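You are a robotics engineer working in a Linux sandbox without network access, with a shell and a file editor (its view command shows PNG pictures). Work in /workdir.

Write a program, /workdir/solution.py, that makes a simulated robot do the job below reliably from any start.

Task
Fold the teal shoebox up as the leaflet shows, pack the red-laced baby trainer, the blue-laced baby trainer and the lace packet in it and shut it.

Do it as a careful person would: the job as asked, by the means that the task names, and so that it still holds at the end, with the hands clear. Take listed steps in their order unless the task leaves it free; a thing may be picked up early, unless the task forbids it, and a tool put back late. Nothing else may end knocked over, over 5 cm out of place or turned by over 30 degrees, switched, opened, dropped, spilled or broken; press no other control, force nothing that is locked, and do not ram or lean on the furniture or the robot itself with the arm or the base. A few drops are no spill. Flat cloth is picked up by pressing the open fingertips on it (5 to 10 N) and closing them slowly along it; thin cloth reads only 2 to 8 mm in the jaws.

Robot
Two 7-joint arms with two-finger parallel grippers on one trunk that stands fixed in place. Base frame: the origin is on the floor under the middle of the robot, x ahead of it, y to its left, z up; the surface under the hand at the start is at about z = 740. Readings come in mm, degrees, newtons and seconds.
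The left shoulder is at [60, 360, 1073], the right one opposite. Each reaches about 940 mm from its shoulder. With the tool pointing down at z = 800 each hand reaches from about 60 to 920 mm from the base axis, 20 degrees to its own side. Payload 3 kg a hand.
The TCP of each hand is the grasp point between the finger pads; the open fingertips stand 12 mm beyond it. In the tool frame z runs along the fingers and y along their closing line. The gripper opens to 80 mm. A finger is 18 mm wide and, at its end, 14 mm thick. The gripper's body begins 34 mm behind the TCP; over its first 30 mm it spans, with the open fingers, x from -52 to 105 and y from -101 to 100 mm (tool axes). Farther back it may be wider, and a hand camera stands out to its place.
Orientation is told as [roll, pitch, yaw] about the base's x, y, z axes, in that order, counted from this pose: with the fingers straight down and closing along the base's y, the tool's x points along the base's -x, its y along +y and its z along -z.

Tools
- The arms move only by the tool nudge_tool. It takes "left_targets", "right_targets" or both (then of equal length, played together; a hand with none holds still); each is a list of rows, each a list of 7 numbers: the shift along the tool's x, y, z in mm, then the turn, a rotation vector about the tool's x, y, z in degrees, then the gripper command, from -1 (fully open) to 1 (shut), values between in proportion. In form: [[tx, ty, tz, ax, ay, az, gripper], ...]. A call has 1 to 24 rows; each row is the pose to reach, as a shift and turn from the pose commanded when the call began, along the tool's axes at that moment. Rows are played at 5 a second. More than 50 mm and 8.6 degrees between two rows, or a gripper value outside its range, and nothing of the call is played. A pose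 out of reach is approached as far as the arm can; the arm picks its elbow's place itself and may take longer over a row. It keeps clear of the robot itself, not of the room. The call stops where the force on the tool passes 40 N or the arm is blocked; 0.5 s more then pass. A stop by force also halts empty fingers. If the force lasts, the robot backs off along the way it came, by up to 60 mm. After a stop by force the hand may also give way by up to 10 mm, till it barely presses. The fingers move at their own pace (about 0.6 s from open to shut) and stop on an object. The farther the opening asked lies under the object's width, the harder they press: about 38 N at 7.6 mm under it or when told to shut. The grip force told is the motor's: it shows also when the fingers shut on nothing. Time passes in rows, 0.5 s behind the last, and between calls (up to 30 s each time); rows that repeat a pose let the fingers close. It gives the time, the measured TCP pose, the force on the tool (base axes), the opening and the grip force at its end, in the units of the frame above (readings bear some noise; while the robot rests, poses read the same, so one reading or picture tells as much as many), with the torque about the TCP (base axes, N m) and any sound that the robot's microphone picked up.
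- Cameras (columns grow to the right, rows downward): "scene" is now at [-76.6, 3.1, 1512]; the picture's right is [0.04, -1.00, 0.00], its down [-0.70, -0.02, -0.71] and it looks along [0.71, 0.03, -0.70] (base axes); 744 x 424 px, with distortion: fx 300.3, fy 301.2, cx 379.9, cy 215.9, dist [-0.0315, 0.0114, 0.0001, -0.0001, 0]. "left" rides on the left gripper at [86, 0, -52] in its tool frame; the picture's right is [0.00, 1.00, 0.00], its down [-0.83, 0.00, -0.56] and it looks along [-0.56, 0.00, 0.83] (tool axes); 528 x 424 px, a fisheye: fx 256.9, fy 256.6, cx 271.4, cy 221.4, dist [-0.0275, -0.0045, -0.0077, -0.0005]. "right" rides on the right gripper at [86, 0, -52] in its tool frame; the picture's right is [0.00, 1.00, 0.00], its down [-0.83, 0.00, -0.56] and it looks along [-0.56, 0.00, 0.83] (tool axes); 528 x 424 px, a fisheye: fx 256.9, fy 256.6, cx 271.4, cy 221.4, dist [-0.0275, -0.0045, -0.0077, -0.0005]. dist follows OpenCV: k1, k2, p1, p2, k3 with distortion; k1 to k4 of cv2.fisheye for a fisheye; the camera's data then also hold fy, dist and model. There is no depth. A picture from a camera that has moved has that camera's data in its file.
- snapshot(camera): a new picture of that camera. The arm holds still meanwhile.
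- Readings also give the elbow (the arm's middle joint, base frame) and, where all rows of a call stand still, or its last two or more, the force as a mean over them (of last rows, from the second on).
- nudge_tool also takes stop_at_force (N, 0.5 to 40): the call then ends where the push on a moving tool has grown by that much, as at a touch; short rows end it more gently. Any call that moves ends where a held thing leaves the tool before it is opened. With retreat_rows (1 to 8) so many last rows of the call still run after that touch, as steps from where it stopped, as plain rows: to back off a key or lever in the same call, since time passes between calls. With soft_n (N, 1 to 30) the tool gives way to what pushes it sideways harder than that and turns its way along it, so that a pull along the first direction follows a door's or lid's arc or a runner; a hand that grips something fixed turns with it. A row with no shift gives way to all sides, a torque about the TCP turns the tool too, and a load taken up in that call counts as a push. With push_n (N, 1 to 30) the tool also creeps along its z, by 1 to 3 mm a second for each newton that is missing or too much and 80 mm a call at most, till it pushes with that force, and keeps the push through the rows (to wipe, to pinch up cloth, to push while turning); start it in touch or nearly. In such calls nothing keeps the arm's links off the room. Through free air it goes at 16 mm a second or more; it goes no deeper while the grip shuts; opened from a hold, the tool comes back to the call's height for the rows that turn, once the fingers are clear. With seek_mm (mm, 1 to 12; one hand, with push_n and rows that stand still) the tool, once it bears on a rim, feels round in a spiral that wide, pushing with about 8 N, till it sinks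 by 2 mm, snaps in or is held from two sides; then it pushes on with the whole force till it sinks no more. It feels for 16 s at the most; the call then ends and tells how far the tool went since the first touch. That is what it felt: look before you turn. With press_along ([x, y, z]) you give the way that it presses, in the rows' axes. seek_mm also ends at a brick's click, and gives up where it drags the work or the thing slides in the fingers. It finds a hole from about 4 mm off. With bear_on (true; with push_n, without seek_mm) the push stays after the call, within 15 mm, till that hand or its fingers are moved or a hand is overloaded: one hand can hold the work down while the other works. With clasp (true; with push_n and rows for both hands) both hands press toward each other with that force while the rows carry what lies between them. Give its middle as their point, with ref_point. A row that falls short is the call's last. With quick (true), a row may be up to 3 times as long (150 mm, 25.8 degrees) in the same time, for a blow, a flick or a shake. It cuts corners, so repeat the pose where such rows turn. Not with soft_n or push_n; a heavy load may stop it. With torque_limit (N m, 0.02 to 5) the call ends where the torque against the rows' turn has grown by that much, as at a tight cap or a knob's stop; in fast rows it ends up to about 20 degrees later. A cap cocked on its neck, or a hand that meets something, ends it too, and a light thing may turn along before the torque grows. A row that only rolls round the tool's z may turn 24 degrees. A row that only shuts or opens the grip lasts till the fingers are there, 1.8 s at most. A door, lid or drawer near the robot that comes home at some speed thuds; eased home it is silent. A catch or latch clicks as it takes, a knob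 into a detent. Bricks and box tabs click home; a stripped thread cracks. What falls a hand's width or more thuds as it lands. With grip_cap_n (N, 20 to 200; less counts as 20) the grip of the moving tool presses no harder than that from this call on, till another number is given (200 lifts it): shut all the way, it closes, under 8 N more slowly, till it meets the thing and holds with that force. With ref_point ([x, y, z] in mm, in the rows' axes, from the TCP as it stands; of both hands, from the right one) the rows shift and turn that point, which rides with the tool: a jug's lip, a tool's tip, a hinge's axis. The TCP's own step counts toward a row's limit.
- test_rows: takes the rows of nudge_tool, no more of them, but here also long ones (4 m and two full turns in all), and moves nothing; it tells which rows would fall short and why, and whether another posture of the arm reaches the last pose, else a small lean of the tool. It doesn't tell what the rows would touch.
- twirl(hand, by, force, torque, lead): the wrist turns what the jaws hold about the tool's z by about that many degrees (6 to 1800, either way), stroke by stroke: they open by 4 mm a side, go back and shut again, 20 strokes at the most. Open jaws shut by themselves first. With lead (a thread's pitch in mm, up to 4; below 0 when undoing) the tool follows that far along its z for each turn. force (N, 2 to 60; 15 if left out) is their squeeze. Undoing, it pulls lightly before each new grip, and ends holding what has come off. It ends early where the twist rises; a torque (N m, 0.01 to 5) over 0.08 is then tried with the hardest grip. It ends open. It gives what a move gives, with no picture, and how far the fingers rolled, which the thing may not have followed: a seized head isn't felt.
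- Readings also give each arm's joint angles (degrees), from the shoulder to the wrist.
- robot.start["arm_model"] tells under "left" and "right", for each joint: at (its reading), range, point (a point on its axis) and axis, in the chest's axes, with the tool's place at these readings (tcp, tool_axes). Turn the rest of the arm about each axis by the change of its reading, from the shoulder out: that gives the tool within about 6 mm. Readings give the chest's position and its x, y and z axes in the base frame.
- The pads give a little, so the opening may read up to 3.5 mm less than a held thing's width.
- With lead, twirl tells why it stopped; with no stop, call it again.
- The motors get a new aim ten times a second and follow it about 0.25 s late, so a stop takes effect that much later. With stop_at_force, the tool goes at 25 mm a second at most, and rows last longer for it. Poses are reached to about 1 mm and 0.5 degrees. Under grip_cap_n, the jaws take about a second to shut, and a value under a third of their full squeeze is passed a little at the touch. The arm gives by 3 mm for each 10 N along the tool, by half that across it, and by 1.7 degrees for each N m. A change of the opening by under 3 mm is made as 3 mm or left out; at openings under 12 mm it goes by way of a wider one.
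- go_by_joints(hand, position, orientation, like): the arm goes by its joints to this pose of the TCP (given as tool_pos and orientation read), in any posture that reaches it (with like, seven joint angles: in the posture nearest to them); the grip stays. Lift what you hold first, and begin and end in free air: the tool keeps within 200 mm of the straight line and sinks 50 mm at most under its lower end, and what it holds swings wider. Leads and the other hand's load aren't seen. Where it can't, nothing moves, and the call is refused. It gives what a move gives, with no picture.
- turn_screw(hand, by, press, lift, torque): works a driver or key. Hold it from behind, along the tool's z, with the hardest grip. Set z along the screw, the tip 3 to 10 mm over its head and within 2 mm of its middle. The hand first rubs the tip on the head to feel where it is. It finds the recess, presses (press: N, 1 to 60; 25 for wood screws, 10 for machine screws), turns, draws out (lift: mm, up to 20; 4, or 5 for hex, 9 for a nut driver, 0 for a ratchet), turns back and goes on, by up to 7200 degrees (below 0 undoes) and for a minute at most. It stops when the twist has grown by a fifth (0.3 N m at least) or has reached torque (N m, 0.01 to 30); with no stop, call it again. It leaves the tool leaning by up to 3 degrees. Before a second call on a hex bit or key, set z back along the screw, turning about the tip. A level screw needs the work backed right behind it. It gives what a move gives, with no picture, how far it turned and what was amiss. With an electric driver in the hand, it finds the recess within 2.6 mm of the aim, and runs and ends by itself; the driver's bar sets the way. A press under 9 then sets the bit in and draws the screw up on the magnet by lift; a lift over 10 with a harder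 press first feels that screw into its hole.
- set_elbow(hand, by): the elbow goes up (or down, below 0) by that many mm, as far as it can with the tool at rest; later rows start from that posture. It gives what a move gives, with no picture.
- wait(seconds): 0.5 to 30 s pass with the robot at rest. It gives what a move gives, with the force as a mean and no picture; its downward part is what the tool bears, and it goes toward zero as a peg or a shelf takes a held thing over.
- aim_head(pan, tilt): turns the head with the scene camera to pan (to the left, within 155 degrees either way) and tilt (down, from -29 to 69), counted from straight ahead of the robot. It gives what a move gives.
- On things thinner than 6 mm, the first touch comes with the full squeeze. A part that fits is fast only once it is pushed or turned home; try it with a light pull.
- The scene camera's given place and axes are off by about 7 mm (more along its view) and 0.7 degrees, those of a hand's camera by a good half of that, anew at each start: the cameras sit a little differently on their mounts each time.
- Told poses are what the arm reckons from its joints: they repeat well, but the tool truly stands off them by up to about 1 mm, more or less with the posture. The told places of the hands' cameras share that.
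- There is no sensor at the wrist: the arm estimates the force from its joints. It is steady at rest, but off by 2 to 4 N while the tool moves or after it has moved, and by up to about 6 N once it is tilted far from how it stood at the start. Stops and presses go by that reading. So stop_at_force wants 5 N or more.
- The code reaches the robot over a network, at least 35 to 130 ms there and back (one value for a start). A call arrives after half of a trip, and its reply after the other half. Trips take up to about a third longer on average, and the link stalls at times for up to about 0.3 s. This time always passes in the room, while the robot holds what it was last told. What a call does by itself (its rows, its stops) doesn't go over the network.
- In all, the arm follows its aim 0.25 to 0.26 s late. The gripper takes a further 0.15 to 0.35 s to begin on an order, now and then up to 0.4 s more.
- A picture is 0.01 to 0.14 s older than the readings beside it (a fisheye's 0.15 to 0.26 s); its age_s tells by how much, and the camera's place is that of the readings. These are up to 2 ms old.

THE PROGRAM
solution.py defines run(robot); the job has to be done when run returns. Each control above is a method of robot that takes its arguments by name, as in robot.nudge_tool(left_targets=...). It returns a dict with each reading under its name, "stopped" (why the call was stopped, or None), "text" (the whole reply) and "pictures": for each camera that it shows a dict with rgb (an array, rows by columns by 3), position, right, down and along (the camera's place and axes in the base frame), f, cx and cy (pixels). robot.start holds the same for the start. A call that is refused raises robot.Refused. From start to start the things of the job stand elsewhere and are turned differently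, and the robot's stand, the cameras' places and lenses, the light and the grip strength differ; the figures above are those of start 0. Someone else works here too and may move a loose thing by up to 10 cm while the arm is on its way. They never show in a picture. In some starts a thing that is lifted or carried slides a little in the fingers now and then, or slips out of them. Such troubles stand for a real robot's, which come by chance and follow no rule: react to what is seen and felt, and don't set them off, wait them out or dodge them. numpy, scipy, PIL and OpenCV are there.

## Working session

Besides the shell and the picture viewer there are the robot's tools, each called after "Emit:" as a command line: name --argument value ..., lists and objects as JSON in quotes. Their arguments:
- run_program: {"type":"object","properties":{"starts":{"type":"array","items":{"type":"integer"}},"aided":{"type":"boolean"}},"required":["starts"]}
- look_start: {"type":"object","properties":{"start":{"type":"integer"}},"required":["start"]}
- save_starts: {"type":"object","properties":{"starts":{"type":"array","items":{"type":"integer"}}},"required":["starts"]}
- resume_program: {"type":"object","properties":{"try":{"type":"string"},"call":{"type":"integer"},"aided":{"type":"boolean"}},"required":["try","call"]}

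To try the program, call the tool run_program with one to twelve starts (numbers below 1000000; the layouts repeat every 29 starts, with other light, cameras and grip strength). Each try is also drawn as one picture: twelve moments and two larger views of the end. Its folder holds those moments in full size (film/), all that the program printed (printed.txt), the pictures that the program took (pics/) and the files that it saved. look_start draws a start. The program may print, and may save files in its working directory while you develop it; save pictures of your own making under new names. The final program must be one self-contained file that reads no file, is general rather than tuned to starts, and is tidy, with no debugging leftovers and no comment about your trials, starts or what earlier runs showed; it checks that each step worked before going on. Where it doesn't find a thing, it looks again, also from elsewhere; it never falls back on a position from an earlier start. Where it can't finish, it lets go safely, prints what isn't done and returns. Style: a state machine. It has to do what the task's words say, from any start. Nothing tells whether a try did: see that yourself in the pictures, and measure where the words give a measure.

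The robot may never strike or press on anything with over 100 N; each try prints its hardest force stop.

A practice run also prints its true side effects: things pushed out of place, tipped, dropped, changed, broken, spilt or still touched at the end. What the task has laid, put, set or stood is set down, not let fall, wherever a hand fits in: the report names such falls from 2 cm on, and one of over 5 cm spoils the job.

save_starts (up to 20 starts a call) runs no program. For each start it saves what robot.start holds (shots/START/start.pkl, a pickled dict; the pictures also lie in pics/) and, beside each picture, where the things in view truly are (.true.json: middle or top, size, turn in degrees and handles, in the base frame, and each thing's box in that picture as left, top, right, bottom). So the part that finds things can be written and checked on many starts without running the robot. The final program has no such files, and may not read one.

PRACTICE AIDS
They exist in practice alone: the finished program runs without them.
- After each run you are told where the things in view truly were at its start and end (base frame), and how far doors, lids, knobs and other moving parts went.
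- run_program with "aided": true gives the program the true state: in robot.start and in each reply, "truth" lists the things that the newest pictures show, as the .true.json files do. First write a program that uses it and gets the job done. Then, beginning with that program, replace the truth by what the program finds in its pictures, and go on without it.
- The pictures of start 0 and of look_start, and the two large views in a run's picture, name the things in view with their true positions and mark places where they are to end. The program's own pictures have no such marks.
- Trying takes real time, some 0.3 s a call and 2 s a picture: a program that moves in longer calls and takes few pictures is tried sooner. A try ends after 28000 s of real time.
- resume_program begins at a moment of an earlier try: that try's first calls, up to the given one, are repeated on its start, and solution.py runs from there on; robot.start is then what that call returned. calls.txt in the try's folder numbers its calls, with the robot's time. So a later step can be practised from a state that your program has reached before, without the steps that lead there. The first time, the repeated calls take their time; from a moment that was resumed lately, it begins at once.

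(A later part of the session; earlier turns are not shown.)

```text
truly, at the start (base frame, mm): teal shoebox middle [608.0, -87.0, 747.0], turned -3.0 degrees; red-laced baby trainer middle [655.0, 275.0, 766.0], turned -90.0 degrees; teal shoebox inside top [608.0, -83.0, 748.0], turned -3.0 degrees; blue-laced baby trainer middle [664.0, -295.0, 766.0], turned 135.0 degrees; lace packet middle [469.0, -377.0, 755.0], turned -54.0 degrees; teal shoebox tuck flap middle [623.0, 161.0, 747.0], turned to 0.0 degrees (shut 90.0, open 0.0); teal shoebox lid middle [618.0, 81.0, 747.0], turned to 0.0 degrees (shut 90.0, open 0.0); teal shoebox left lid wing middle [519.0, 88.0, 747.0], turned to 0.0 degrees (shut 90.0, open 0.0); teal shoebox left front ear middle [495.0, -163.0, 747.0], turned to -0.0 degrees (shut 90.0, open 0.0); teal shoebox back wall middle [613.0, -2.0, 747.0], turned to -0.0 degrees (shut 90.0, open 0.0); teal shoebox right lid wing middle [717.0, 77.0, 747.0], turned to 0.0 degrees (shut 90.0, open 0.0); teal shoebox left back ear middle [505.0, 2.0, 747.0], turned to 0.0 degrees (shut 90.0, open 0.0); packing kit board middle [610.0, -25.0, 743.0], turned -90.0 degrees; teal shoebox right back ear middle [721.0, -10.0, 747.0], turned to 0.0 degrees (shut 90.0, open 0.0); teal shoebox left wall top middle [463.0, -78.0, 747.0], turned to -0.0 degrees (shut 90.0, open 0.0); teal shoebox front wall middle [603.0, -171.0, 747.0], turned to 0.0 degrees (shut 90.0, open 0.0)
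truly, at the end (base frame, mm): teal shoebox right wall top middle [511.0, -130.0, 804.0], turned to 87.5 degrees (shut 90.0, open 0.0); teal shoebox left wall top middle [498.0, 37.0, 804.0], turned to 88.0 degrees (shut 90.0, open 0.0); teal shoebox right lid wing middle [510.0, -124.0, 782.0], turned to 89.4 degrees (shut 90.0, open 0.0); teal shoebox left lid wing middle [498.0, 27.0, 782.0], turned to 98.7 degrees (shut 90.0, open 0.0); teal shoebox right outer wall middle [511.0, -133.0, 776.0], turned to 89.5 degrees (shut 90.0, open 0.0); teal shoebox right inner wall middle [511.0, -127.0, 776.0], turned to 91.7 degrees (shut 90.0, open 0.0); teal shoebox left outer wall middle [498.0, 39.0, 776.0], turned to 89.5 degrees (shut 90.0, open 0.0); teal shoebox left inner wall middle [498.0, 34.0, 776.0], turned to 91.3 degrees (shut 90.0, open 0.0); teal shoebox lid middle [505.0, -47.0, 804.0], turned to 89.9 degrees (shut 90.0, open 0.0); teal shoebox tuck flap middle [451.0, -51.0, 778.0], turned to 89.6 degrees (shut 90.0, open 0.0); teal shoebox front wall middle [448.0, -51.0, 775.0], turned to 89.3 degrees (shut 90.0, open 0.0); teal shoebox back wall middle [560.0, -42.0, 776.0], turned to 90.5 degrees (shut 90.0, open 0.0); packing kit board middle [611.0, -25.0, 743.0], turned -90.0 degrees
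truly, parts that move: teal shoebox tuck flap turns from 90 (shut) to 0 (open) degrees: 0 at the start, 0 to 114 on the way, 89.6 at the end; teal shoebox lid turns from 90 (shut) to 0 (open) degrees: 0 at the start, -1.8 to 90.7 on the way, 89.9 at the end; teal shoebox left lid wing turns from 90 (shut) to 0 (open) degrees: 0 at the start, 0 to 172 on the way, 98.7 at the end; teal shoebox left front ear turns from 90 (shut) to 0 (open) degrees: -0 at the start, -0 to 172 on the way, 89.5 at the end; teal shoebox back wall turns from 90 (shut) to 0 (open) degrees: -0 at the start, -0.1 to 154.6 on the way, 90.5 at the end; teal shoebox right lid wing turns from 90 (shut) to 0 (open) degrees: 0 at the start, 0 to 172 on the way, 89.4 at the end; teal shoebox left back ear turns from 90 (shut) to 0 (open) degrees: 0 at the start, -28.4 to 162.7 on the way, 89.5 at the end; teal shoebox right back ear turns from 90 (shut) to 0 (open) degrees: 0 at the start, -28.4 to 162.9 on the way, 89.5 at the end
The box is folded, packed and shut.

start 1033: the program ran to its end; ended at 717 s after 408 calls; force stops 0; side effects: none; picture: runs/097_start1033/film.png
truly, at the start (base frame, mm): teal shoebox middle [626.0, -30.0, 747.0], turned -13.0 degrees; red-laced baby trainer middle [652.0, 300.0, 766.0], turned -90.0 degrees; teal shoebox inside top [627.0, -26.0, 748.0], turned -13.0 degrees; blue-laced baby trainer middle [739.0, -270.0, 766.0], turned -166.0 degrees; lace packet middle [631.0, -324.0, 755.0], turned 162.0 degrees; teal shoebox left front ear middle [502.0, -86.0, 747.0], turned to -0.0 degrees (shut 90.0, open 0.0); teal shoebox front wall middle [607.0, -112.0, 747.0], turned to 0.0 degrees (shut 90.0, open 0.0); teal shoebox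 left lid wing middle [568.0, 158.0, 747.0], turned to 0.0 degrees (shut 90.0, open 0.0); teal shoebox left back ear middle [540.0, 75.0, 747.0], turned to 0.0 degrees (shut 90.0, open 0.0); teal shoebox tuck flap middle [683.0, 212.0, 747.0], turned to 0.0 degrees (shut 90.0, open 0.0); teal shoebox lid middle [664.0, 134.0, 747.0], turned to 0.0 degrees (shut 90.0, open 0.0); teal shoebox right front ear middle [712.0, -135.0, 747.0], turned to -0.0 degrees (shut 90.0, open 0.0); teal shoebox left outer wall middle [514.0, -4.0, 747.0], turned to 0.0 degrees (shut 90.0, open 0.0); teal shoebox left wall top middle [484.0, 3.0, 747.0], turned to -0.0 degrees (shut 90.0, open 0.0); teal shoebox back wall middle [645.0, 52.0, 747.0], turned to -0.0 degrees (shut 90.0, open 0.0); teal shoebox left inner wall middle [455.0, 10.0, 747.0], turned to -0.0 degrees (shut 90.0, open 0.0)
truly, at the end (base frame, mm): teal shoebox left wall top middle [495.0, 37.0, 804.0], turned to 89.3 degrees (shut 90.0, open 0.0); teal shoebox right wall top middle [508.0, -130.0, 804.0], turned to 87.8 degrees (shut 90.0, open 0.0); teal shoebox left lid wing middle [496.0, 27.0, 781.0], turned to 100.6 degrees (shut 90.0, open 0.0); teal shoebox right lid wing middle [507.0, -124.0, 781.0], turned to 89.0 degrees (shut 90.0, open 0.0); teal shoebox left outer wall middle [495.0, 39.0, 776.0], turned to 89.6 degrees (shut 90.0, open 0.0); teal shoebox left inner wall middle [496.0, 34.0, 776.0], turned to 90.9 degrees (shut 90.0, open 0.0); teal shoebox right outer wall middle [509.0, -132.0, 776.0], turned to 89.5 degrees (shut 90.0, open 0.0); teal shoebox right inner wall middle [508.0, -127.0, 776.0], turned to 91.5 degrees (shut 90.0, open 0.0); teal shoebox lid middle [502.0, -47.0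, 802.0], turned to 91.3 degrees (shut 90.0, open 0.0); teal shoebox front wall middle [446.0, -51.0, 775.0], turned to 89.4 degrees (shut 90.0, open 0.0); packing kit board middle [608.0, 1.0, 743.0], turned -90.0 degrees
truly, parts that move: teal shoebox left front ear turns from 90 (shut) to 0 (open) degrees: -0 at the start, -0 to 172 on the way, 89.5 at the end; teal shoebox front wall turns from 90 (shut) to 0 (open) degrees: 0 at the start, 0 to 125.2 on the way, 89.4 at the end; teal shoebox left lid wing turns from 90 (shut) to 0 (open) degrees: 0 at the start, -0.5 to 172 on the way, 100.6 at the end; teal shoebox left back ear turns from 90 (shut) to 0 (open) degrees: 0 at the start, -31 to 164.4 on the way, 89.5 at the end; teal shoebox tuck flap turns from 90 (shut) to 0 (open) degrees: 0 at the start, -0.2 to 114 on the way, 88 at the end; teal shoebox lid turns from 90 (shut) to 0 (open) degrees: 0 at the start, -0.9 to 91.5 on the way, 91.3 at the end; teal shoebox right front ear turns from 90 (shut) to 0 (open) degrees: -0 at the start, -0 to 172 on the way, 89.5 at the end; teal shoebox left outer wall turns from 90 (shut) to 0 (open) degrees: 0 at the start, -3.7 to 90.5 on the way, 89.6 at the end
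The box is folded, packed and shut.

start 1034: the program ran to its end; ended at 777 s after 441 calls; force stops 2, the hardest at 40 N; side effects: none; picture: runs/097_start1034/film.png
truly, at the start (base frame, mm): teal shoebox middle [586.0, 12.0, 747.0], turned -90.0 degrees; red-laced baby trainer middle [766.0, 211.0, 766.0], turned -68.0 degrees; teal shoebox inside top [590.0, 12.0, 748.0], turned -90.0 degrees; blue-laced baby trainer middle [791.0, -260.0, 766.0], turned 22.0 degrees; lace packet middle [658.0, -284.0, 755.0], turned -16.0 degrees; teal shoebox left inner wall middle [587.0, 188.0, 747.0], turned to -0.0 degrees (shut 90.0, open 0.0); teal shoebox left wall top middle [587.0, 158.0, 747.0], turned to -0.0 degrees (shut 90.0, open 0.0); teal shoebox left outer wall middle [587.0, 127.0, 747.0], turned to 0.0 degrees (shut 90.0, open 0.0); teal shoebox left front ear middle [504.0, 121.0, 747.0], turned to -0.0 degrees (shut 90.0, open 0.0); teal shoebox left back ear middle [670.0, 120.0, 747.0], turned to 0.0 degrees (shut 90.0, open 0.0); teal shoebox right inner wall middle [585.0, -163.0, 747.0], turned to -0.0 degrees (shut 90.0, open 0.0); teal shoebox right wall top middle [585.0, -133.0, 747.0], turned to -0.0 degrees (shut 90.0, open 0.0); teal shoebox right back ear middle [669.0, -96.0, 747.0], turned to 0.0 degrees (shut 90.0, open 0.0); teal shoebox right outer wall middle [586.0, -102.0, 747.0], turned to 0.0 degrees (shut 90.0, open 0.0); teal shoebox front wall middle [502.0, 13.0, 747.0], turned to 0.0 degrees (shut 90.0, open 0.0); teal shoebox left lid wing middle [757.0, 110.0, 747.0], turned to 0.0 degrees (shut 90.0, open 0.0)
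truly, at the end (base frame, mm): teal shoebox right wall top middle [562.0, -91.0, 804.0], turned to 87.5 degrees (shut 90.0, open 0.0); teal shoebox left wall top middle [550.0, 76.0, 804.0], turned to 88.8 degrees (shut 90.0, open 0.0); teal shoebox right lid wing middle [561.0, -84.0, 781.0], turned to 92.2 degrees (shut 90.0, open 0.0); teal shoebox left lid wing middle [550.0, 66.0, 781.0], turned to 98.8 degrees (shut 90.0, open 0.0); teal shoebox right outer wall middle [562.0, -93.0, 776.0], turned to 89.5 degrees (shut 90.0, open 0.0); teal shoebox right inner wall middle [562.0, -88.0, 776.0], turned to 91.8 degrees (shut 90.0, open 0.0); teal shoebox left outer wall middle [550.0, 78.0, 776.0], turned to 89.6 degrees (shut 90.0, open 0.0); teal shoebox left inner wall middle [550.0, 74.0, 776.0], turned to 91.3 degrees (shut 90.0, open 0.0); teal shoebox lid middle [556.0, -8.0, 802.0], turned to 91.3 degrees (shut 90.0, open 0.0); teal shoebox front wall middle [500.0, -11.0, 775.0], turned to 89.4 degrees (shut 90.0, open 0.0); teal shoebox back wall middle [612.0, -4.0, 776.0], turned to 90.8 degrees (shut 90.0, open 0.0); packing kit board middle [662.0, 12.0, 743.0], turned -90.0 degrees
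truly, parts that move: teal shoebox left inner wall turns from 90 (shut) to 0 (open) degrees: -0 at the start, -0 to 95.6 on the way, 91.3 at the end; teal shoebox left wall top turns from 90 (shut) to 0 (open) degrees: -0 at the start, -0.1 to 103.6 on the way, 88.8 at the end; teal shoebox left outer wall turns from 90 (shut) to 0 (open) degrees: 0 at the start, -2 to 90.5 on the way, 89.6 at the end; teal shoebox left front ear turns from 90 (shut) to 0 (open) degrees: -0 at the start, -0 to 172 on the way, 89.5 at the end; teal shoebox left back ear turns from 90 (shut) to 0 (open) degrees: 0 at the start, -28 to 164.2 on the way, 89.5 at the end; teal shoebox right inner wall turns from 90 (shut) to 0 (open) degrees: -0 at the start, -0 to 109.4 on the way, 91.8 at the end; teal shoebox right wall top turns from 90 (shut) to 0 (open) degrees: -0 at the start, -0.1 to 87.6 on the way, 87.5 at the end; teal shoebox right back ear turns from 90 (shut) to 0 (open) degrees: 0 at the start, -28 to 162.7 on the way, 89.5 at the end
A push on the wall ends early: the arm was stopped: stopped in row 1 (right hand): the force on the tool passed its limit at 40 N (the readings are from after the stop); the commanded pose is now the measured one.
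A push on the wall ends early: the arm was stopped: stopped in row 1 (right hand): the force on the tool passed its limit at 40 N (the readings are from after the stop); the commanded pose is now the measured one.
The box is folded, packed and shut.

start 1035: the program ran to its end; ended at 756 s after 425 calls; force stops 0; side effects: none; picture: runs/097_start1035/film.png
truly, at the start (base frame, mm): teal shoebox middle [609.0, 64.0, 747.0], turned -75.0 degrees; red-laced baby trainer middle [784.0, 314.0, 766.0], turned -95.0 degrees; teal shoebox inside top [612.0, 65.0, 748.0], turned -75.0 degrees; blue-laced baby trainer middle [792.0, -215.0, 766.0], turned 92.0 degrees; lace packet middle [682.0, -303.0, 755.0], turned -3.0 degrees; teal shoebox left inner wall middle [563.0, 234.0, 747.0], turned to -0.0 degrees (shut 90.0, open 0.0); teal shoebox right inner wall middle [655.0, -105.0, 747.0], turned to -0.0 degrees (shut 90.0, open 0.0); teal shoebox right front ear middle [557.0, -62.0, 747.0], turned to -0.0 degrees (shut 90.0, open 0.0); teal shoebox left wall top middle [570.0, 204.0, 747.0], turned to -0.0 degrees (shut 90.0, open 0.0); teal shoebox left back ear middle [660.0, 190.0, 747.0], turned to 0.0 degrees (shut 90.0, open 0.0); teal shoebox right wall top middle [647.0, -76.0, 747.0], turned to -0.0 degrees (shut 90.0, open 0.0); teal shoebox left outer wall middle [579.0, 175.0, 747.0], turned to 0.0 degrees (shut 90.0, open 0.0); teal shoebox right outer wall middle [639.0, -46.0, 747.0], turned to 0.0 degrees (shut 90.0, open 0.0); teal shoebox left lid wing middle [746.0, 204.0, 747.0], turned to 0.0 degrees (shut 90.0, open 0.0); teal shoebox left front ear middle [500.0, 147.0, 747.0], turned to -0.0 degrees (shut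 90.0, open 0.0); teal shoebox back wall middle [690.0, 86.0, 747.0], turned to -0.0 degrees (shut 90.0, open 0.0)
truly, at the end (base frame, mm): teal shoebox right wall top middle [577.0, -129.0, 804.0], turned to 88.1 degrees (shut 90.0, open 0.0); teal shoebox left wall top middle [557.0, 37.0, 804.0], turned to 87.9 degrees (shut 90.0, open 0.0); teal shoebox right lid wing middle [575.0, -122.0, 781.0], turned to 92.4 degrees (shut 90.0, open 0.0); teal shoebox left lid wing middle [557.0, 27.0, 781.0], turned to 99.6 degrees (shut 90.0, open 0.0); teal shoebox right outer wall middle [577.0, -131.0, 776.0], turned to 89.5 degrees (shut 90.0, open 0.0); teal shoebox right inner wall middle [576.0, -126.0, 776.0], turned to 91.4 degrees (shut 90.0, open 0.0); teal shoebox left outer wall middle [557.0, 39.0, 776.0], turned to 89.5 degrees (shut 90.0, open 0.0); teal shoebox left inner wall middle [557.0, 34.0, 776.0], turned to 91.4 degrees (shut 90.0, open 0.0); teal shoebox lid middle [567.0, -46.0, 802.0], turned to 91.2 degrees (shut 90.0, open 0.0); teal shoebox front wall middle [511.0, -53.0, 775.0], turned to 89.4 degrees (shut 90.0, open 0.0); packing kit board middle [671.0, 34.0, 743.0], turned -90.0 degrees
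truly, parts that move: teal shoebox left inner wall turns from 90 (shut) to 0 (open) degrees: -0 at the start, -0 to 104.7 on the way, 91.4 at the end; teal shoebox right inner wall turns from 90 (shut) to 0 (open) degrees: -0 at the start, -0 to 104.2 on the way, 91.4 at the end; teal shoebox right front ear turns from 90 (shut) to 0 (open) degrees: -0 at the start, -0 to 172 on the way, 89.5 at the end; teal shoebox left wall top turns from 90 (shut) to 0 (open) degrees: -0 at the start, -0.1 to 103.7 on the way, 87.9 at the end; teal shoebox left back ear turns from 90 (shut) to 0 (open) degrees: 0 at the start, -29 to 162.7 on the way, 89.5 at the end; teal shoebox right wall top turns from 90 (shut) to 0 (open) degrees: -0 at the start, -0.1 to 99.5 on the way, 88.1 at the end; teal shoebox left outer wall turns from 90 (shut) to 0 (open) degrees: 0 at the start, -2 to 90.4 on the way, 89.5 at the end; teal shoebox right outer wall turns from 90 (shut) to 0 (open) degrees: 0 at the start, -1.3 to 90.5 on the way, 89.5 at the end
The box is folded, packed and shut.

start 1036: the program ran to its end; ended at 790 s after 430 calls; force stops 0; side effects: none; picture: runs/097_start1036/film.png
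truly, at the start (base frame, mm): teal shoebox middle [540.0, 15.0, 747.0], turned -89.0 degrees; red-laced baby trainer middle [708.0, 317.0, 766.0], turned 130.0 degrees; teal shoebox inside top [544.0, 15.0, 748.0], turned -89.0 degrees; blue-laced baby trainer middle [692.0, -239.0, 766.0], turned 45.0 degrees; lace packet middle [468.0, -281.0, 755.0], turned 42.0 degrees; teal shoebox left inner wall middle [539.0, 190.0, 747.0], turned to -0.0 degrees (shut 90.0, open 0.0); teal shoebox left wall top middle [539.0, 160.0, 747.0], turned to -0.0 degrees (shut 90.0, open 0.0); teal shoebox left outer wall middle [539.0, 129.0, 747.0], turned to 0.0 degrees (shut 90.0, open 0.0); teal shoebox left back ear middle [622.0, 123.0, 747.0], turned to 0.0 degrees (shut 90.0, open 0.0); teal shoebox right inner wall middle [542.0, -161.0, 747.0], turned to -0.0 degrees (shut 90.0, open 0.0); teal shoebox left front ear middle [456.0, 122.0, 747.0], turned to -0.0 degrees (shut 90.0, open 0.0); teal shoebox right back ear middle [624.0, -93.0, 747.0], turned to 0.0 degrees (shut 90.0, open 0.0); teal shoebox right wall top middle [542.0, -131.0, 747.0], turned to -0.0 degrees (shut 90.0, open 0.0); teal shoebox right lid wing middle [711.0, -82.0, 747.0], turned to 0.0 degrees (shut 90.0, open 0.0); teal shoebox right outer wall middle [541.0, -100.0, 747.0], turned to 0.0 degrees (shut 90.0, open 0.0); teal shoebox left lid wing middle [709.0, 115.0, 747.0], turned to 0.0 degrees (shut 90.0, open 0.0)
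truly, at the end (base frame, mm): teal shoebox right wall top middle [522.0, -91.0, 804.0], turned to 87.9 degrees (shut 90.0, open 0.0); teal shoebox left wall top middle [505.0, 76.0, 804.0], turned to 88.5 degrees (shut 90.0, open 0.0); teal shoebox right lid wing middle [520.0, -83.0, 781.0], turned to 92.9 degrees (shut 90.0, open 0.0); teal shoebox left lid wing middle [505.0, 67.0, 781.0], turned to 97.8 degrees (shut 90.0, open 0.0); teal shoebox right outer wall middle [522.0, -93.0, 776.0], turned to 89.5 degrees (shut 90.0, open 0.0); teal shoebox left outer wall middle [504.0, 78.0, 776.0], turned to 89.6 degrees (shut 90.0, open 0.0); teal shoebox right inner wall middle [521.0, -88.0, 776.0], turned to 91.3 degrees (shut 90.0, open 0.0); teal shoebox left inner wall middle [505.0, 74.0, 776.0], turned to 91.7 degrees (shut 90.0, open 0.0); teal shoebox lid middle [514.0, -7.0, 802.0], turned to 91.3 degrees (shut 90.0, open 0.0); teal shoebox front wall middle [457.0, -13.0, 775.0], turned to 89.4 degrees (shut 90.0, open 0.0); teal shoebox back wall middle [569.0, -2.0, 776.0], turned to 90.8 degrees (shut 90.0, open 0.0); packing kit board middle [616.0, 16.0, 743.0], turned -89.0 degrees
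truly, parts that move: teal shoebox left inner wall turns from 90 (shut) to 0 (open) degrees: -0 at the start, -0 to 98.5 on the way, 91.7 at the end; teal shoebox left wall top turns from 90 (shut) to 0 (open) degrees: -0 at the start, -0.1 to 103.6 on the way, 88.5 at the end; teal shoebox left outer wall turns from 90 (shut) to 0 (open) degrees: 0 at the start, -2.3 to 90.5 on the way, 89.6 at the end; teal shoebox left back ear turns from 90 (shut) to 0 (open) degrees: 0 at the start, -35.1 to 162.7 on the way, 89.5 at the end; teal shoebox right inner wall turns from 90 (shut) to 0 (open) degrees: -0 at the start, -0 to 106.2 on the way, 91.3 at the end; teal shoebox left front ear turns from 90 (shut) to 0 (open) degrees: -0 at the start, -0 to 172 on the way, 89.5 at the end; teal shoebox right back ear turns from 90 (shut) to 0 (open) degrees: 0 at the start, -35.1 to 165.2 on the way, 89.5 at the end; teal shoebox right wall top turns from 90 (shut) to 0 (open) degrees: -0 at the start, -0.1 to 103.2 on the way, 87.9 at the end
The box is folded, packed and shut.

start 1037: the program ran to its end; ended at 789 s after 429 calls; force stops 0; side effects: none; picture: runs/097_start1037/film.png
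truly, at the start (base frame, mm): teal shoebox middle [500.0, 8.0, 747.0], turned -90.0 degrees; red-laced baby trainer middle [677.0, 228.0, 766.0], turned -133.0 degrees; teal shoebox inside top [504.0, 8.0, 748.0], turned -90.0 degrees; blue-laced baby trainer middle [695.0, -265.0, 766.0], turned 123.0 degrees; lace packet middle [460.0, -289.0, 755.0], turned 123.0 degrees; teal shoebox left outer wall middle [500.0, 122.0, 747.0], turned to 0.0 degrees (shut 90.0, open 0.0); teal shoebox left wall top middle [500.0, 153.0, 747.0], turned to -0.0 degrees (shut 90.0, open 0.0); teal shoebox left back ear middle [583.0, 116.0, 747.0], turned to 0.0 degrees (shut 90.0, open 0.0); teal shoebox left inner wall middle [500.0, 183.0, 747.0], turned to -0.0 degrees (shut 90.0, open 0.0); teal shoebox left front ear middle [417.0, 115.0, 747.0], turned to -0.0 degrees (shut 90.0, open 0.0); teal shoebox right inner wall middle [501.0, -168.0, 747.0], turned to -0.0 degrees (shut 90.0, open 0.0); teal shoebox back wall middle [585.0, 8.0, 747.0], turned to -0.0 degrees (shut 90.0, open 0.0); teal shoebox right wall top middle [501.0, -138.0, 747.0], turned to -0.0 degrees (shut 90.0, open 0.0); teal shoebox front wall middle [416.0, 7.0, 747.0], turned to 0.0 degrees (shut 90.0, open 0.0); teal shoebox left lid wing middle [670.0, 107.0, 747.0], turned to 0.0 degrees (shut 90.0, open 0.0); packing kit board middle [606.0, -12.0, 743.0], turned -90.0 degrees
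truly, at the end (base frame, mm): teal shoebox right wall top middle [510.0, -88.0, 804.0], turned to 87.9 degrees (shut 90.0, open 0.0); teal shoebox left wall top middle [495.0, 79.0, 804.0], turned to 91.3 degrees (shut 90.0, open 0.0); teal shoebox right lid wing middle [509.0, -80.0, 781.0], turned to 93.8 degrees (shut 90.0, open 0.0); teal shoebox left lid wing middle [495.0, 68.0, 781.0], turned to 101.3 degrees (shut 90.0, open 0.0); teal shoebox left outer wall middle [494.0, 81.0, 776.0], turned to 89.6 degrees (shut 90.0, open 0.0); teal shoebox right outer wall middle [510.0, -90.0, 776.0], turned to 89.5 degrees (shut 90.0, open 0.0); teal shoebox right inner wall middle [510.0, -85.0, 776.0], turned to 91.4 degrees (shut 90.0, open 0.0); teal shoebox left inner wall middle [495.0, 76.0, 776.0], turned to 89.1 degrees (shut 90.0, open 0.0); teal shoebox lid middle [503.0, -5.0, 802.0], turned to 91.4 degrees (shut 90.0, open 0.0); teal shoebox front wall middle [446.0, -10.0, 775.0], turned to 89.4 degrees (shut 90.0, open 0.0); teal shoebox back wall middle [558.0, 1.0, 776.0], turned to 90.7 degrees (shut 90.0, open 0.0); packing kit board middle [607.0, -12.0, 743.0], turned -90.0 degrees
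truly, parts that move: teal shoebox left outer wall turns from 90 (shut) to 0 (open) degrees: 0 at the start, -2 to 90.5 on the way, 89.6 at the end; teal shoebox left wall top turns from 90 (shut) to 0 (open) degrees: -0 at the start, -0.1 to 103.7 on the way, 91.3 at the end; teal shoebox left back ear turns from 90 (shut) to 0 (open) degrees: 0 at the start, -35.6 to 163.5 on the way, 89.5 at the end; teal shoebox left inner wall turns from 90 (shut) to 0 (open) degrees: -0 at the start, -0 to 97.7 on the way, 89.1 at the end; teal shoebox left front ear turns from 90 (shut) to 0 (open) degrees: -0 at the start, -0 to 172 on the way, 89.5 at the end; teal shoebox right inner wall turns from 90 (shut) to 0 (open) degrees: -0 at the start, -0 to 97.3 on the way, 91.4 at the end; teal shoebox back wall turns from 90 (shut) to 0 (open) degrees: -0 at the start, -0.1 to 155.9 on the way, 90.7 at the end; teal shoebox right wall top turns from 90 (shut) to 0 (open) degrees: -0 at the start, -0.1 to 100.5 on the way, 87.9 at the end
The box is folded, packed and shut.

start 1038: the program ran to its end; ended at 813 s after 457 calls; force stops 1, the hardest at 40 N; side effects: none; picture: runs/097_start1038/film.png
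truly, at the start (base frame, mm): teal shoebox middle [594.0, 19.0, 747.0], turned -141.0 degrees; red-laced baby trainer middle [675.0, 251.0, 766.0], turned 38.0 degrees; teal shoebox inside top [597.0, 15.0, 748.0], turned -141.0 degrees; blue-laced baby trainer middle [747.0, -302.0, 766.0], turned -141.0 degrees; lace packet middle [530.0, -344.0, 755.0], turned 21.0 degrees; teal shoebox left front ear middle [625.0, 151.0, 747.0], turned to -0.0 degrees (shut 90.0, open 0.0); teal shoebox front wall middle [541.0, 84.0, 747.0], turned to 0.0 degrees (shut 90.0, open 0.0); teal shoebox right lid wing middle [626.0, -175.0, 747.0], turned to 0.0 degrees (shut 90.0, open 0.0); teal shoebox right back ear middle [564.0, -114.0, 747.0], turned to 0.0 degrees (shut 90.0, open 0.0); teal shoebox right inner wall middle [459.0, -93.0, 747.0], turned to -0.0 degrees (shut 90.0, open 0.0); teal shoebox left outer wall middle [683.0, 91.0, 747.0], turned to 0.0 degrees (shut 90.0, open 0.0); teal shoebox left wall top middle [707.0, 111.0, 747.0], turned to -0.0 degrees (shut 90.0, open 0.0); teal shoebox left inner wall middle [730.0, 130.0, 747.0], turned to -0.0 degrees (shut 90.0, open 0.0); teal shoebox right wall top middle [482.0, -74.0, 747.0], turned to -0.0 degrees (shut 90.0, open 0.0); teal shoebox right outer wall middle [506.0, -54.0, 747.0], turned to 0.0 degrees (shut 90.0, open 0.0); teal shoebox right front ear middle [458.0, 14.0, 747.0], turned to -0.0 degrees (shut 90.0, open 0.0)
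truly, at the end (base frame, mm): teal shoebox left wall top middle [504.0, 38.0, 804.0], turned to 88.5 degrees (shut 90.0, open 0.0); teal shoebox right wall top middle [519.0, -129.0, 804.0], turned to 88.5 degrees (shut 90.0, open 0.0); teal shoebox left lid wing middle [504.0, 27.0, 781.0], turned to 100.7 degrees (shut 90.0, open 0.0); teal shoebox right lid wing middle [517.0, -122.0, 781.0], turned to 92.4 degrees (shut 90.0, open 0.0); teal shoebox left outer wall middle [504.0, 40.0, 776.0], turned to 89.5 degrees (shut 90.0, open 0.0); teal shoebox left inner wall middle [504.0, 35.0, 776.0], turned to 91.0 degrees (shut 90.0, open 0.0); teal shoebox right outer wall middle [519.0, -132.0, 776.0], turned to 89.5 degrees (shut 90.0, open 0.0); teal shoebox right inner wall middle [518.0, -127.0, 776.0], turned to 91.0 degrees (shut 90.0, open 0.0); teal shoebox lid middle [512.0, -46.0, 802.0], turned to 91.4 degrees (shut 90.0, open 0.0); teal shoebox front wall middle [455.0, -51.0, 775.0], turned to 89.4 degrees (shut 90.0, open 0.0); packing kit board middle [620.0, -8.0, 743.0], turned -90.0 degrees
truly, parts that move: teal shoebox left front ear turns from 90 (shut) to 0 (open) degrees: -0 at the start, -0 to 172 on the way, 89.5 at the end; teal shoebox front wall turns from 90 (shut) to 0 (open) degrees: 0 at the start, 0 to 124.7 on the way, 89.4 at the end; teal shoebox right lid wing turns from 90 (shut) to 0 (open) degrees: 0 at the start, 0 to 172 on the way, 92.4 at the end; teal shoebox right back ear turns from 90 (shut) to 0 (open) degrees: 0 at the start, -30.6 to 162.2 on the way, 89.5 at the end; teal shoebox right inner wall turns from 90 (shut) to 0 (open) degrees: -0 at the start, -0 to 104.8 on the way, 91 at the end; teal shoebox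 left outer wall turns from 90 (shut) to 0 (open) degrees: 0 at the start, -3.5 to 90.5 on the way, 89.5 at the end; teal shoebox left wall top turns from 90 (shut) to 0 (open) degrees: -0 at the start, -0.1 to 103.6 on the way, 88.5 at the end; teal shoebox left inner wall turns from 90 (shut) to 0 (open) degrees: -0 at the start, -0 to 105.5 on the way, 91 at the end
A push on the wall ends early: the arm was stopped: stopped in row 1 (left hand): the force on the tool passed its limit at 40 N (the readings are from after the stop); the commanded pose is now the measured one.
The box is folded, packed and shut.

start 1039: the program ran to its end; ended at 752 s after 425 calls; force stops 0; side effects: none; picture: runs/097_start1039/film.png
truly, at the start (base frame, mm): teal shoebox middle [585.0, -25.0, 747.0], turned -90.0 degrees; red-laced baby trainer middle [746.0, 236.0, 766.0], turned -82.0 degrees; teal shoebox inside top [589.0, -25.0, 748.0], turned -90.0 degrees; blue-laced baby trainer middle [738.0, -306.0, 766.0], turned -63.0 degrees; lace packet middle [566.0, -360.0, 755.0], turned 164.0 degrees; teal shoebox right inner wall middle [585.0, -200.0, 747.0], turned to -0.0 degrees (shut 90.0, open 0.0); teal shoebox right front ear middle [502.0, -133.0, 747.0], turned to -0.0 degrees (shut 90.0, open 0.0); teal shoebox right wall top middle [585.0, -170.0, 747.0], turned to -0.0 degrees (shut 90.0, open 0.0); teal shoebox right outer wall middle [585.0, -139.0, 747.0], turned to 0.0 degrees (shut 90.0, open 0.0); teal shoebox right back ear middle [668.0, -133.0, 747.0], turned to 0.0 degrees (shut 90.0, open 0.0); teal shoebox front wall middle [501.0, -25.0, 747.0], turned to 0.0 degrees (shut 90.0, open 0.0); teal shoebox left wall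 top middle [585.0, 121.0, 747.0], turned to -0.0 degrees (shut 90.0, open 0.0); teal shoebox left inner wall middle [585.0, 151.0, 747.0], turned to -0.0 degrees (shut 90.0, open 0.0); teal shoebox left outer wall middle [585.0, 90.0, 747.0], turned to 0.0 degrees (shut 90.0, open 0.0); teal shoebox left front ear middle [502.0, 83.0, 747.0], turned to -0.0 degrees (shut 90.0, open 0.0); teal shoebox left back ear middle [668.0, 83.0, 747.0], turned to 0.0 degrees (shut 90.0, open 0.0)
truly, at the end (base frame, mm): teal shoebox left wall top middle [555.0, 40.0, 804.0], turned to 95.1 degrees (shut 90.0, open 0.0); teal shoebox right wall top middle [572.0, -127.0, 804.0], turned to 88.3 degrees (shut 90.0, open 0.0); teal shoebox left lid wing middle [555.0, 29.0, 781.0], turned to 102.3 degrees (shut 90.0, open 0.0); teal shoebox right lid wing middle [571.0, -120.0, 781.0], turned to 92.4 degrees (shut 90.0, open 0.0); teal shoebox left outer wall middle [554.0, 42.0, 776.0], turned to 89.6 degrees (shut 90.0, open 0.0); teal shoebox left inner wall middle [555.0, 37.0, 776.0], turned to 85.3 degrees (shut 90.0, open 0.0); teal shoebox right outer wall middle [572.0, -129.0, 776.0], turned to 89.5 degrees (shut 90.0, open 0.0); teal shoebox right inner wall middle [572.0, -124.0, 776.0], turned to 91.0 degrees (shut 90.0, open 0.0); teal shoebox lid middle [564.0, -44.0, 802.0], turned to 91.4 degrees (shut 90.0, open 0.0); teal shoebox front wall middle [507.0, -50.0, 775.0], turned to 89.4 degrees (shut 90.0, open 0.0); packing kit board middle [661.0, -25.0, 743.0], turned -90.0 degrees
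truly, parts that move: teal shoebox right inner wall turns from 90 (shut) to 0 (open) degrees: -0 at the start, -0 to 99.1 on the way, 91 at the end; teal shoebox right front ear turns from 90 (shut) to 0 (open) degrees: -0 at the start, -0 to 172 on the way, 89.5 at the end; teal shoebox right wall top turns from 90 (shut) to 0 (open) degrees: -0 at the start, -0.1 to 98.1 on the way, 88.3 at the end; teal shoebox right outer wall turns from 90 (shut) to 0 (open) degrees: 0 at the start, -1.4 to 90.5 on the way, 89.5 at the end; teal shoebox right back ear turns from 90 (shut) to 0 (open) degrees: 0 at the start, -29.1 to 162.5 on the way, 89.5 at the end; teal shoebox front wall turns from 90 (shut) to 0 (open) degrees: 0 at the start, 0 to 125.3 on the way, 89.4 at the end; teal shoebox left wall top turns from 90 (shut) to 0 (open) degrees: -0 at the start, -0.1 to 103.7 on the way, 95.1 at the end; teal shoebox left inner wall turns from 90 (shut) to 0 (open) degrees: -0 at the start, -0 to 96.7 on the way, 85.3 at the end
The box is folded, packed and shut.

start 1040: the program ran to its end; ended at 835 s after 481 calls; force stops 3, the hardest at 40 N; side effects: none; picture: runs/097_start1040/film.png
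truly, at the start (base frame, mm): teal shoebox middle [545.0, -11.0, 747.0], turned -90.0 degrees; red-laced baby trainer middle [760.0, 163.0, 766.0], turned -73.0 degrees; teal shoebox inside top [549.0, -11.0, 748.0], turned -90.0 degrees; blue-laced baby trainer middle [747.0, -236.0, 766.0], turned -142.0 degrees; lace packet middle [487.0, -364.0, 755.0], turned 81.0 degrees; teal shoebox right inner wall middle [543.0, -187.0, 747.0], turned to -0.0 degrees (shut 90.0, open 0.0); teal shoebox right wall top middle [544.0, -157.0, 747.0], turned to -0.0 degrees (shut 90.0, open 0.0); teal shoebox right outer wall middle [544.0, -126.0, 747.0], turned to 0.0 degrees (shut 90.0, open 0.0); teal shoebox right back ear middle [627.0, -120.0, 747.0], turned to 0.0 degrees (shut 90.0, open 0.0); teal shoebox left inner wall middle [546.0, 164.0, 747.0], turned to -0.0 degrees (shut 90.0, open 0.0); teal shoebox left back ear middle [628.0, 96.0, 747.0], turned to 0.0 degrees (shut 90.0, open 0.0); teal shoebox left wall top middle [546.0, 134.0, 747.0], turned to -0.0 degrees (shut 90.0, open 0.0); teal shoebox left outer wall middle [545.0, 103.0, 747.0], turned to 0.0 degrees (shut 90.0, open 0.0); teal shoebox left lid wing middle [715.0, 86.0, 747.0], turned to 0.0 degrees (shut 90.0, open 0.0); teal shoebox right front ear middle [461.0, -119.0, 747.0], turned to -0.0 degrees (shut 90.0, open 0.0); teal shoebox right lid wing middle [714.0, -111.0, 747.0], turned to 0.0 degrees (shut 90.0, open 0.0)
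truly, at the end (base frame, mm): teal shoebox left wall top middle [515.0, 40.0, 804.0], turned to 89.2 degrees (shut 90.0, open 0.0); teal shoebox right wall top middle [532.0, -127.0, 804.0], turned to 87.7 degrees (shut 90.0, open 0.0); teal shoebox left lid wing middle [515.0, 31.0, 781.0], turned to 97.9 degrees (shut 90.0, open 0.0); teal shoebox right lid wing middle [531.0, -119.0, 781.0], turned to 92.7 degrees (shut 90.0, open 0.0); teal shoebox left outer wall middle [514.0, 42.0, 776.0], turned to 89.5 degrees (shut 90.0, open 0.0); teal shoebox left inner wall middle [515.0, 37.0, 776.0], turned to 90.5 degrees (shut 90.0, open 0.0); teal shoebox right outer wall middle [532.0, -129.0, 776.0], turned to 89.5 degrees (shut 90.0, open 0.0); teal shoebox right inner wall middle [532.0, -124.0, 776.0], turned to 91.6 degrees (shut 90.0, open 0.0); teal shoebox lid middle [524.0, -43.0, 802.0], turned to 91.3 degrees (shut 90.0, open 0.0); teal shoebox front wall middle [467.0, -49.0, 775.0], turned to 89.4 degrees (shut 90.0, open 0.0); packing kit board middle [620.0, -12.0, 743.0], turned -90.0 degrees
truly, parts that move: teal shoebox right inner wall turns from 90 (shut) to 0 (open) degrees: -0 at the start, -0 to 105.3 on the way, 91.6 at the end; teal shoebox right wall top turns from 90 (shut) to 0 (open) degrees: -0 at the start, -0.2 to 95.2 on the way, 87.7 at the end; teal shoebox right outer wall turns from 90 (shut) to 0 (open) degrees: 0 at the start, -2.3 to 90.6 on the way, 89.5 at the end; teal shoebox right back ear turns from 90 (shut) to 0 (open) degrees: 0 at the start, -29.7 to 162.5 on the way, 89.5 at the end; teal shoebox left inner wall turns from 90 (shut) to 0 (open) degrees: -0 at the start, -0 to 104.6 on the way, 90.5 at the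 end; teal shoebox left back ear turns from 90 (shut) to 0 (open) degrees: 0 at the start, -29.7 to 162.5 on the way, 89.5 at the end; teal shoebox left wall top turns from 90 (shut) to 0 (open) degrees: -0 at the start, -0.1 to 103.2 on the way, 89.2 at the end; teal shoebox left outer wall turns from 90 (shut) to 0 (open) degrees: 0 at the start, -2 to 90.5 on the way, 89.5 at the end
A push on the wall ends early: the arm was stopped: stopped in row 1 (right hand): the force on the tool passed its limit at 40 N (the readings are from after the stop); the commanded pose is now the measured one.
A push on the wall ends early: the arm was stopped: stopped in row 1 (right hand): the force on the tool passed its limit at 40 N (the readings are from after the stop); the commanded pose is now the measured one.
Trying to roll and lock the right wall: the arm was stopped: stopped in row 3 (right hand): the force on the tool passed its limit at 40 N (the readings are from after the stop); the commanded pose is now the measured one.
The box is folded, packed and shut.
```

```bash
cd /workdir; ls runs/097_start1029/ runs/097_start1029/film; ls runs/097_start1029/pics | tail -30; cat dev/pics.py
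```

```text
runs/097_start1029/:
calls.txt
film
film.png
pics
printed.txt
solution.py

runs/097_start1029/film:
00_0s.png
01_33s.png
02_57s.png
03_91s.png
04_131s.png
05_182s.png
06_234s.png
07_335s.png
08_462s.png
09_603s.png
10_669s.png
11_761s.png
398_right.json
398_right.png
406_left.json
406_left.png
407_right.json
407_right.png
412_right.json
412_right.png
414_right.json
414_right.png
417_right.json
417_right.png
420_right.json
420_right.png
422_right.json
422_right.png
424_right.json
424_right.png
432_left.json
432_left.png
434_right.json
434_right.png
454_right.json
454_right.png
459_left.json
459_left.png
478_left.json
478_left.png
479_right.json
479_right.png
exec(open('/workdir/dev/lib.py').read())
def pview(run,n,hand,gains=None):
    j=json.load(open(f'/workdir/runs/{run}/pics/{n:03d}_{hand}.json')); p=dict(j); p['rgb']=cv2.imread(f'/workdir/runs/{run}/pics/{n:03d}_{hand}.png')[:,:,::-1]
    if gains is None: gains=pview(run,0,hand,1.0).balance()
    return View(p,np.zeros(6),gains)
def rebuild(run):
    """mounts, edge of a final-build run from its pictures"""
    import os
    fs=sorted(f for f in os.listdir(f'/workdir/runs/{run}/pics') if f.endswith('.png') and not f.startswith('000') and 'scene' not in f)
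    e=Eyes.__new__(Eyes); e.mounts={h:np.zeros(6) for h in HANDS}; e.gains={h:pview(run,0,h,1.0).balance() for h in HANDS}; it=iter(fs)
    def get(n,h):
        v=pview(run,n,h,e.gains[h]); v.mount=e.mounts[h]; return v
    def view(h):
        f=next(it); assert h in f; return get(int(f.split('_')[0]),h)
    e.view=view; e.views_over=lambda *a,**k:[view(h) for h in HANDS]; e.get=get
    e.survey(); return e
```

View /workdir/runs/097_start1040/film.png

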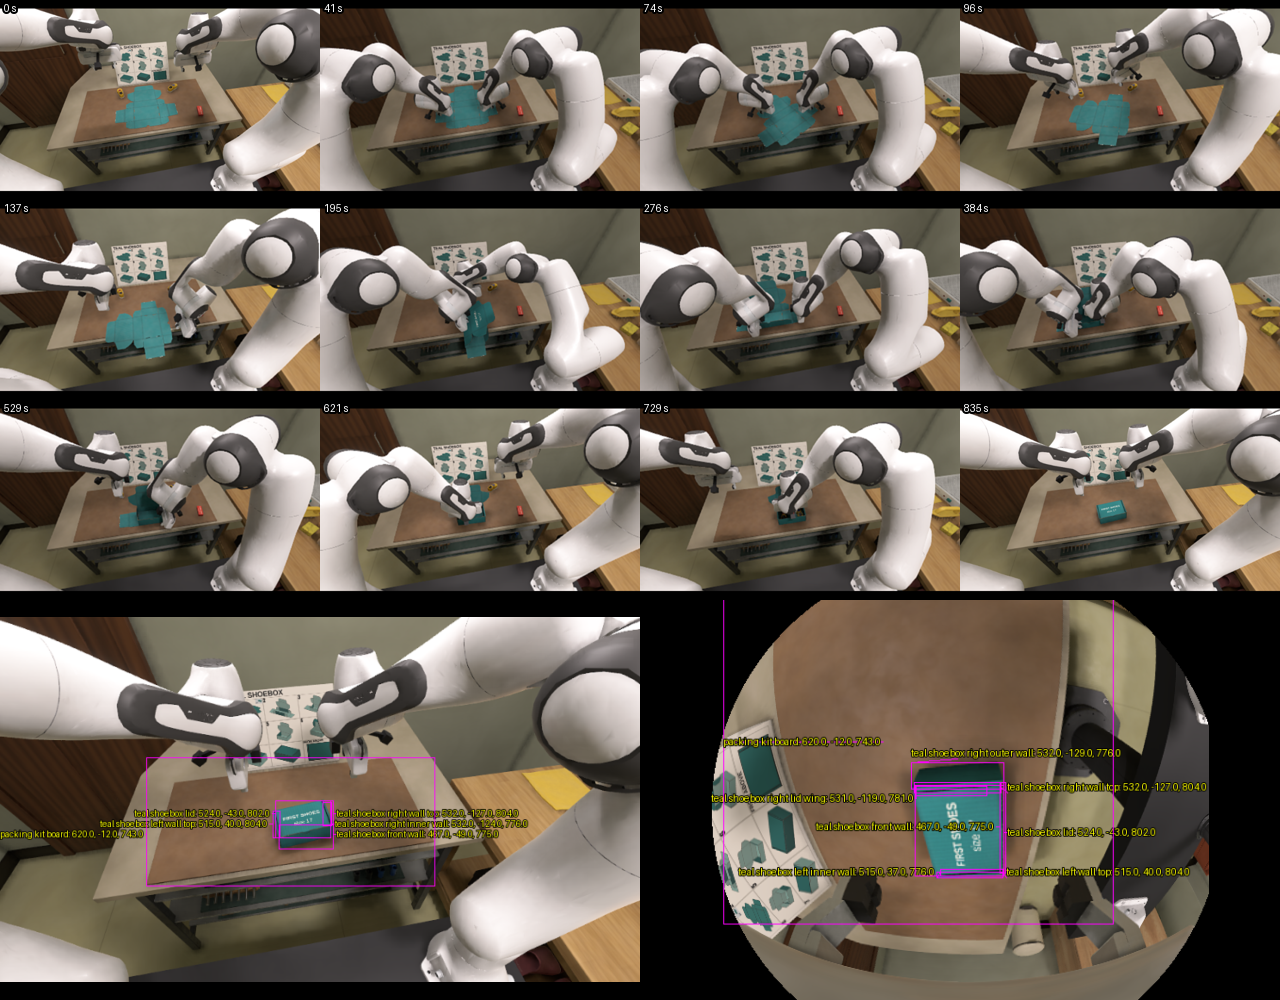

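```bash
cd /workdir && cat > dev/inside.py <<'E'
import sys,os,cv2,numpy as np,glob,json
runs=sorted(glob.glob(f'runs/{sys.argv[1]}_start*'))
tiles=[];ends=[]
for r in runs:
    fs=sorted((f for f in os.listdir(r+'/pics') if f.endswith('.png')),key=lambda f:int(f.split('_')[0]))
    im=cv2.imread(f'{r}/pics/{fs[-5]}')
    hsv=cv2.cvtColor(im,cv2.COLOR_BGR2HSV); m=(hsv[...,0]>75)&(hsv[...,0]<105)&(hsv[...,1]>80)
    n,l,st,c=cv2.connectedComponentsWithStats(cv2.dilate(m.astype(np.uint8),np.ones((5,5)))); k=1+np.argmax(st[1:,4])
    x,y,w,h=st[k,:4]; cx,cy=x+w//2,y+h//2; s=110
    p=cv2.copyMakeBorder(im,s,s,s,s,cv2.BORDER_CONSTANT)[cy:cy+2*s,cx:cx+2*s]
    p=cv2.resize(p,(380,380),interpolation=cv2.INTER_CUBIC); p=(255*(p/255.)**.7).astype(np.uint8)
    cv2.putText(p,r[-4:]+' '+fs[-5][:-4],(5,18),0,.6,(0,255,255),2); tiles.append(p)
    e=cv2.imread(sorted(glob.glob(r+'/film/*.png'))[-1]); H,W=e.shape[:2]
    e=cv2.resize(e[int(H*.3):int(H*.85),int(W*.18):int(W*.78)],(500,262)); cv2.putText(e,r[-4:],(5,18),0,.6,(0,255,255),2); ends.append(e)
def g(t,n):
    while len(t)%n: t.append(t[0]*0)
    return np.vstack([np.hstack(t[i:i+n]) for i in range(0,len(t),n)])
cv2.imwrite('/tmp/inside.png',g(tiles,4)); cv2.imwrite('/tmp/ends.png',g(ends,3))
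E
python3 dev/inside.py 097
```

```text
(no output)
```

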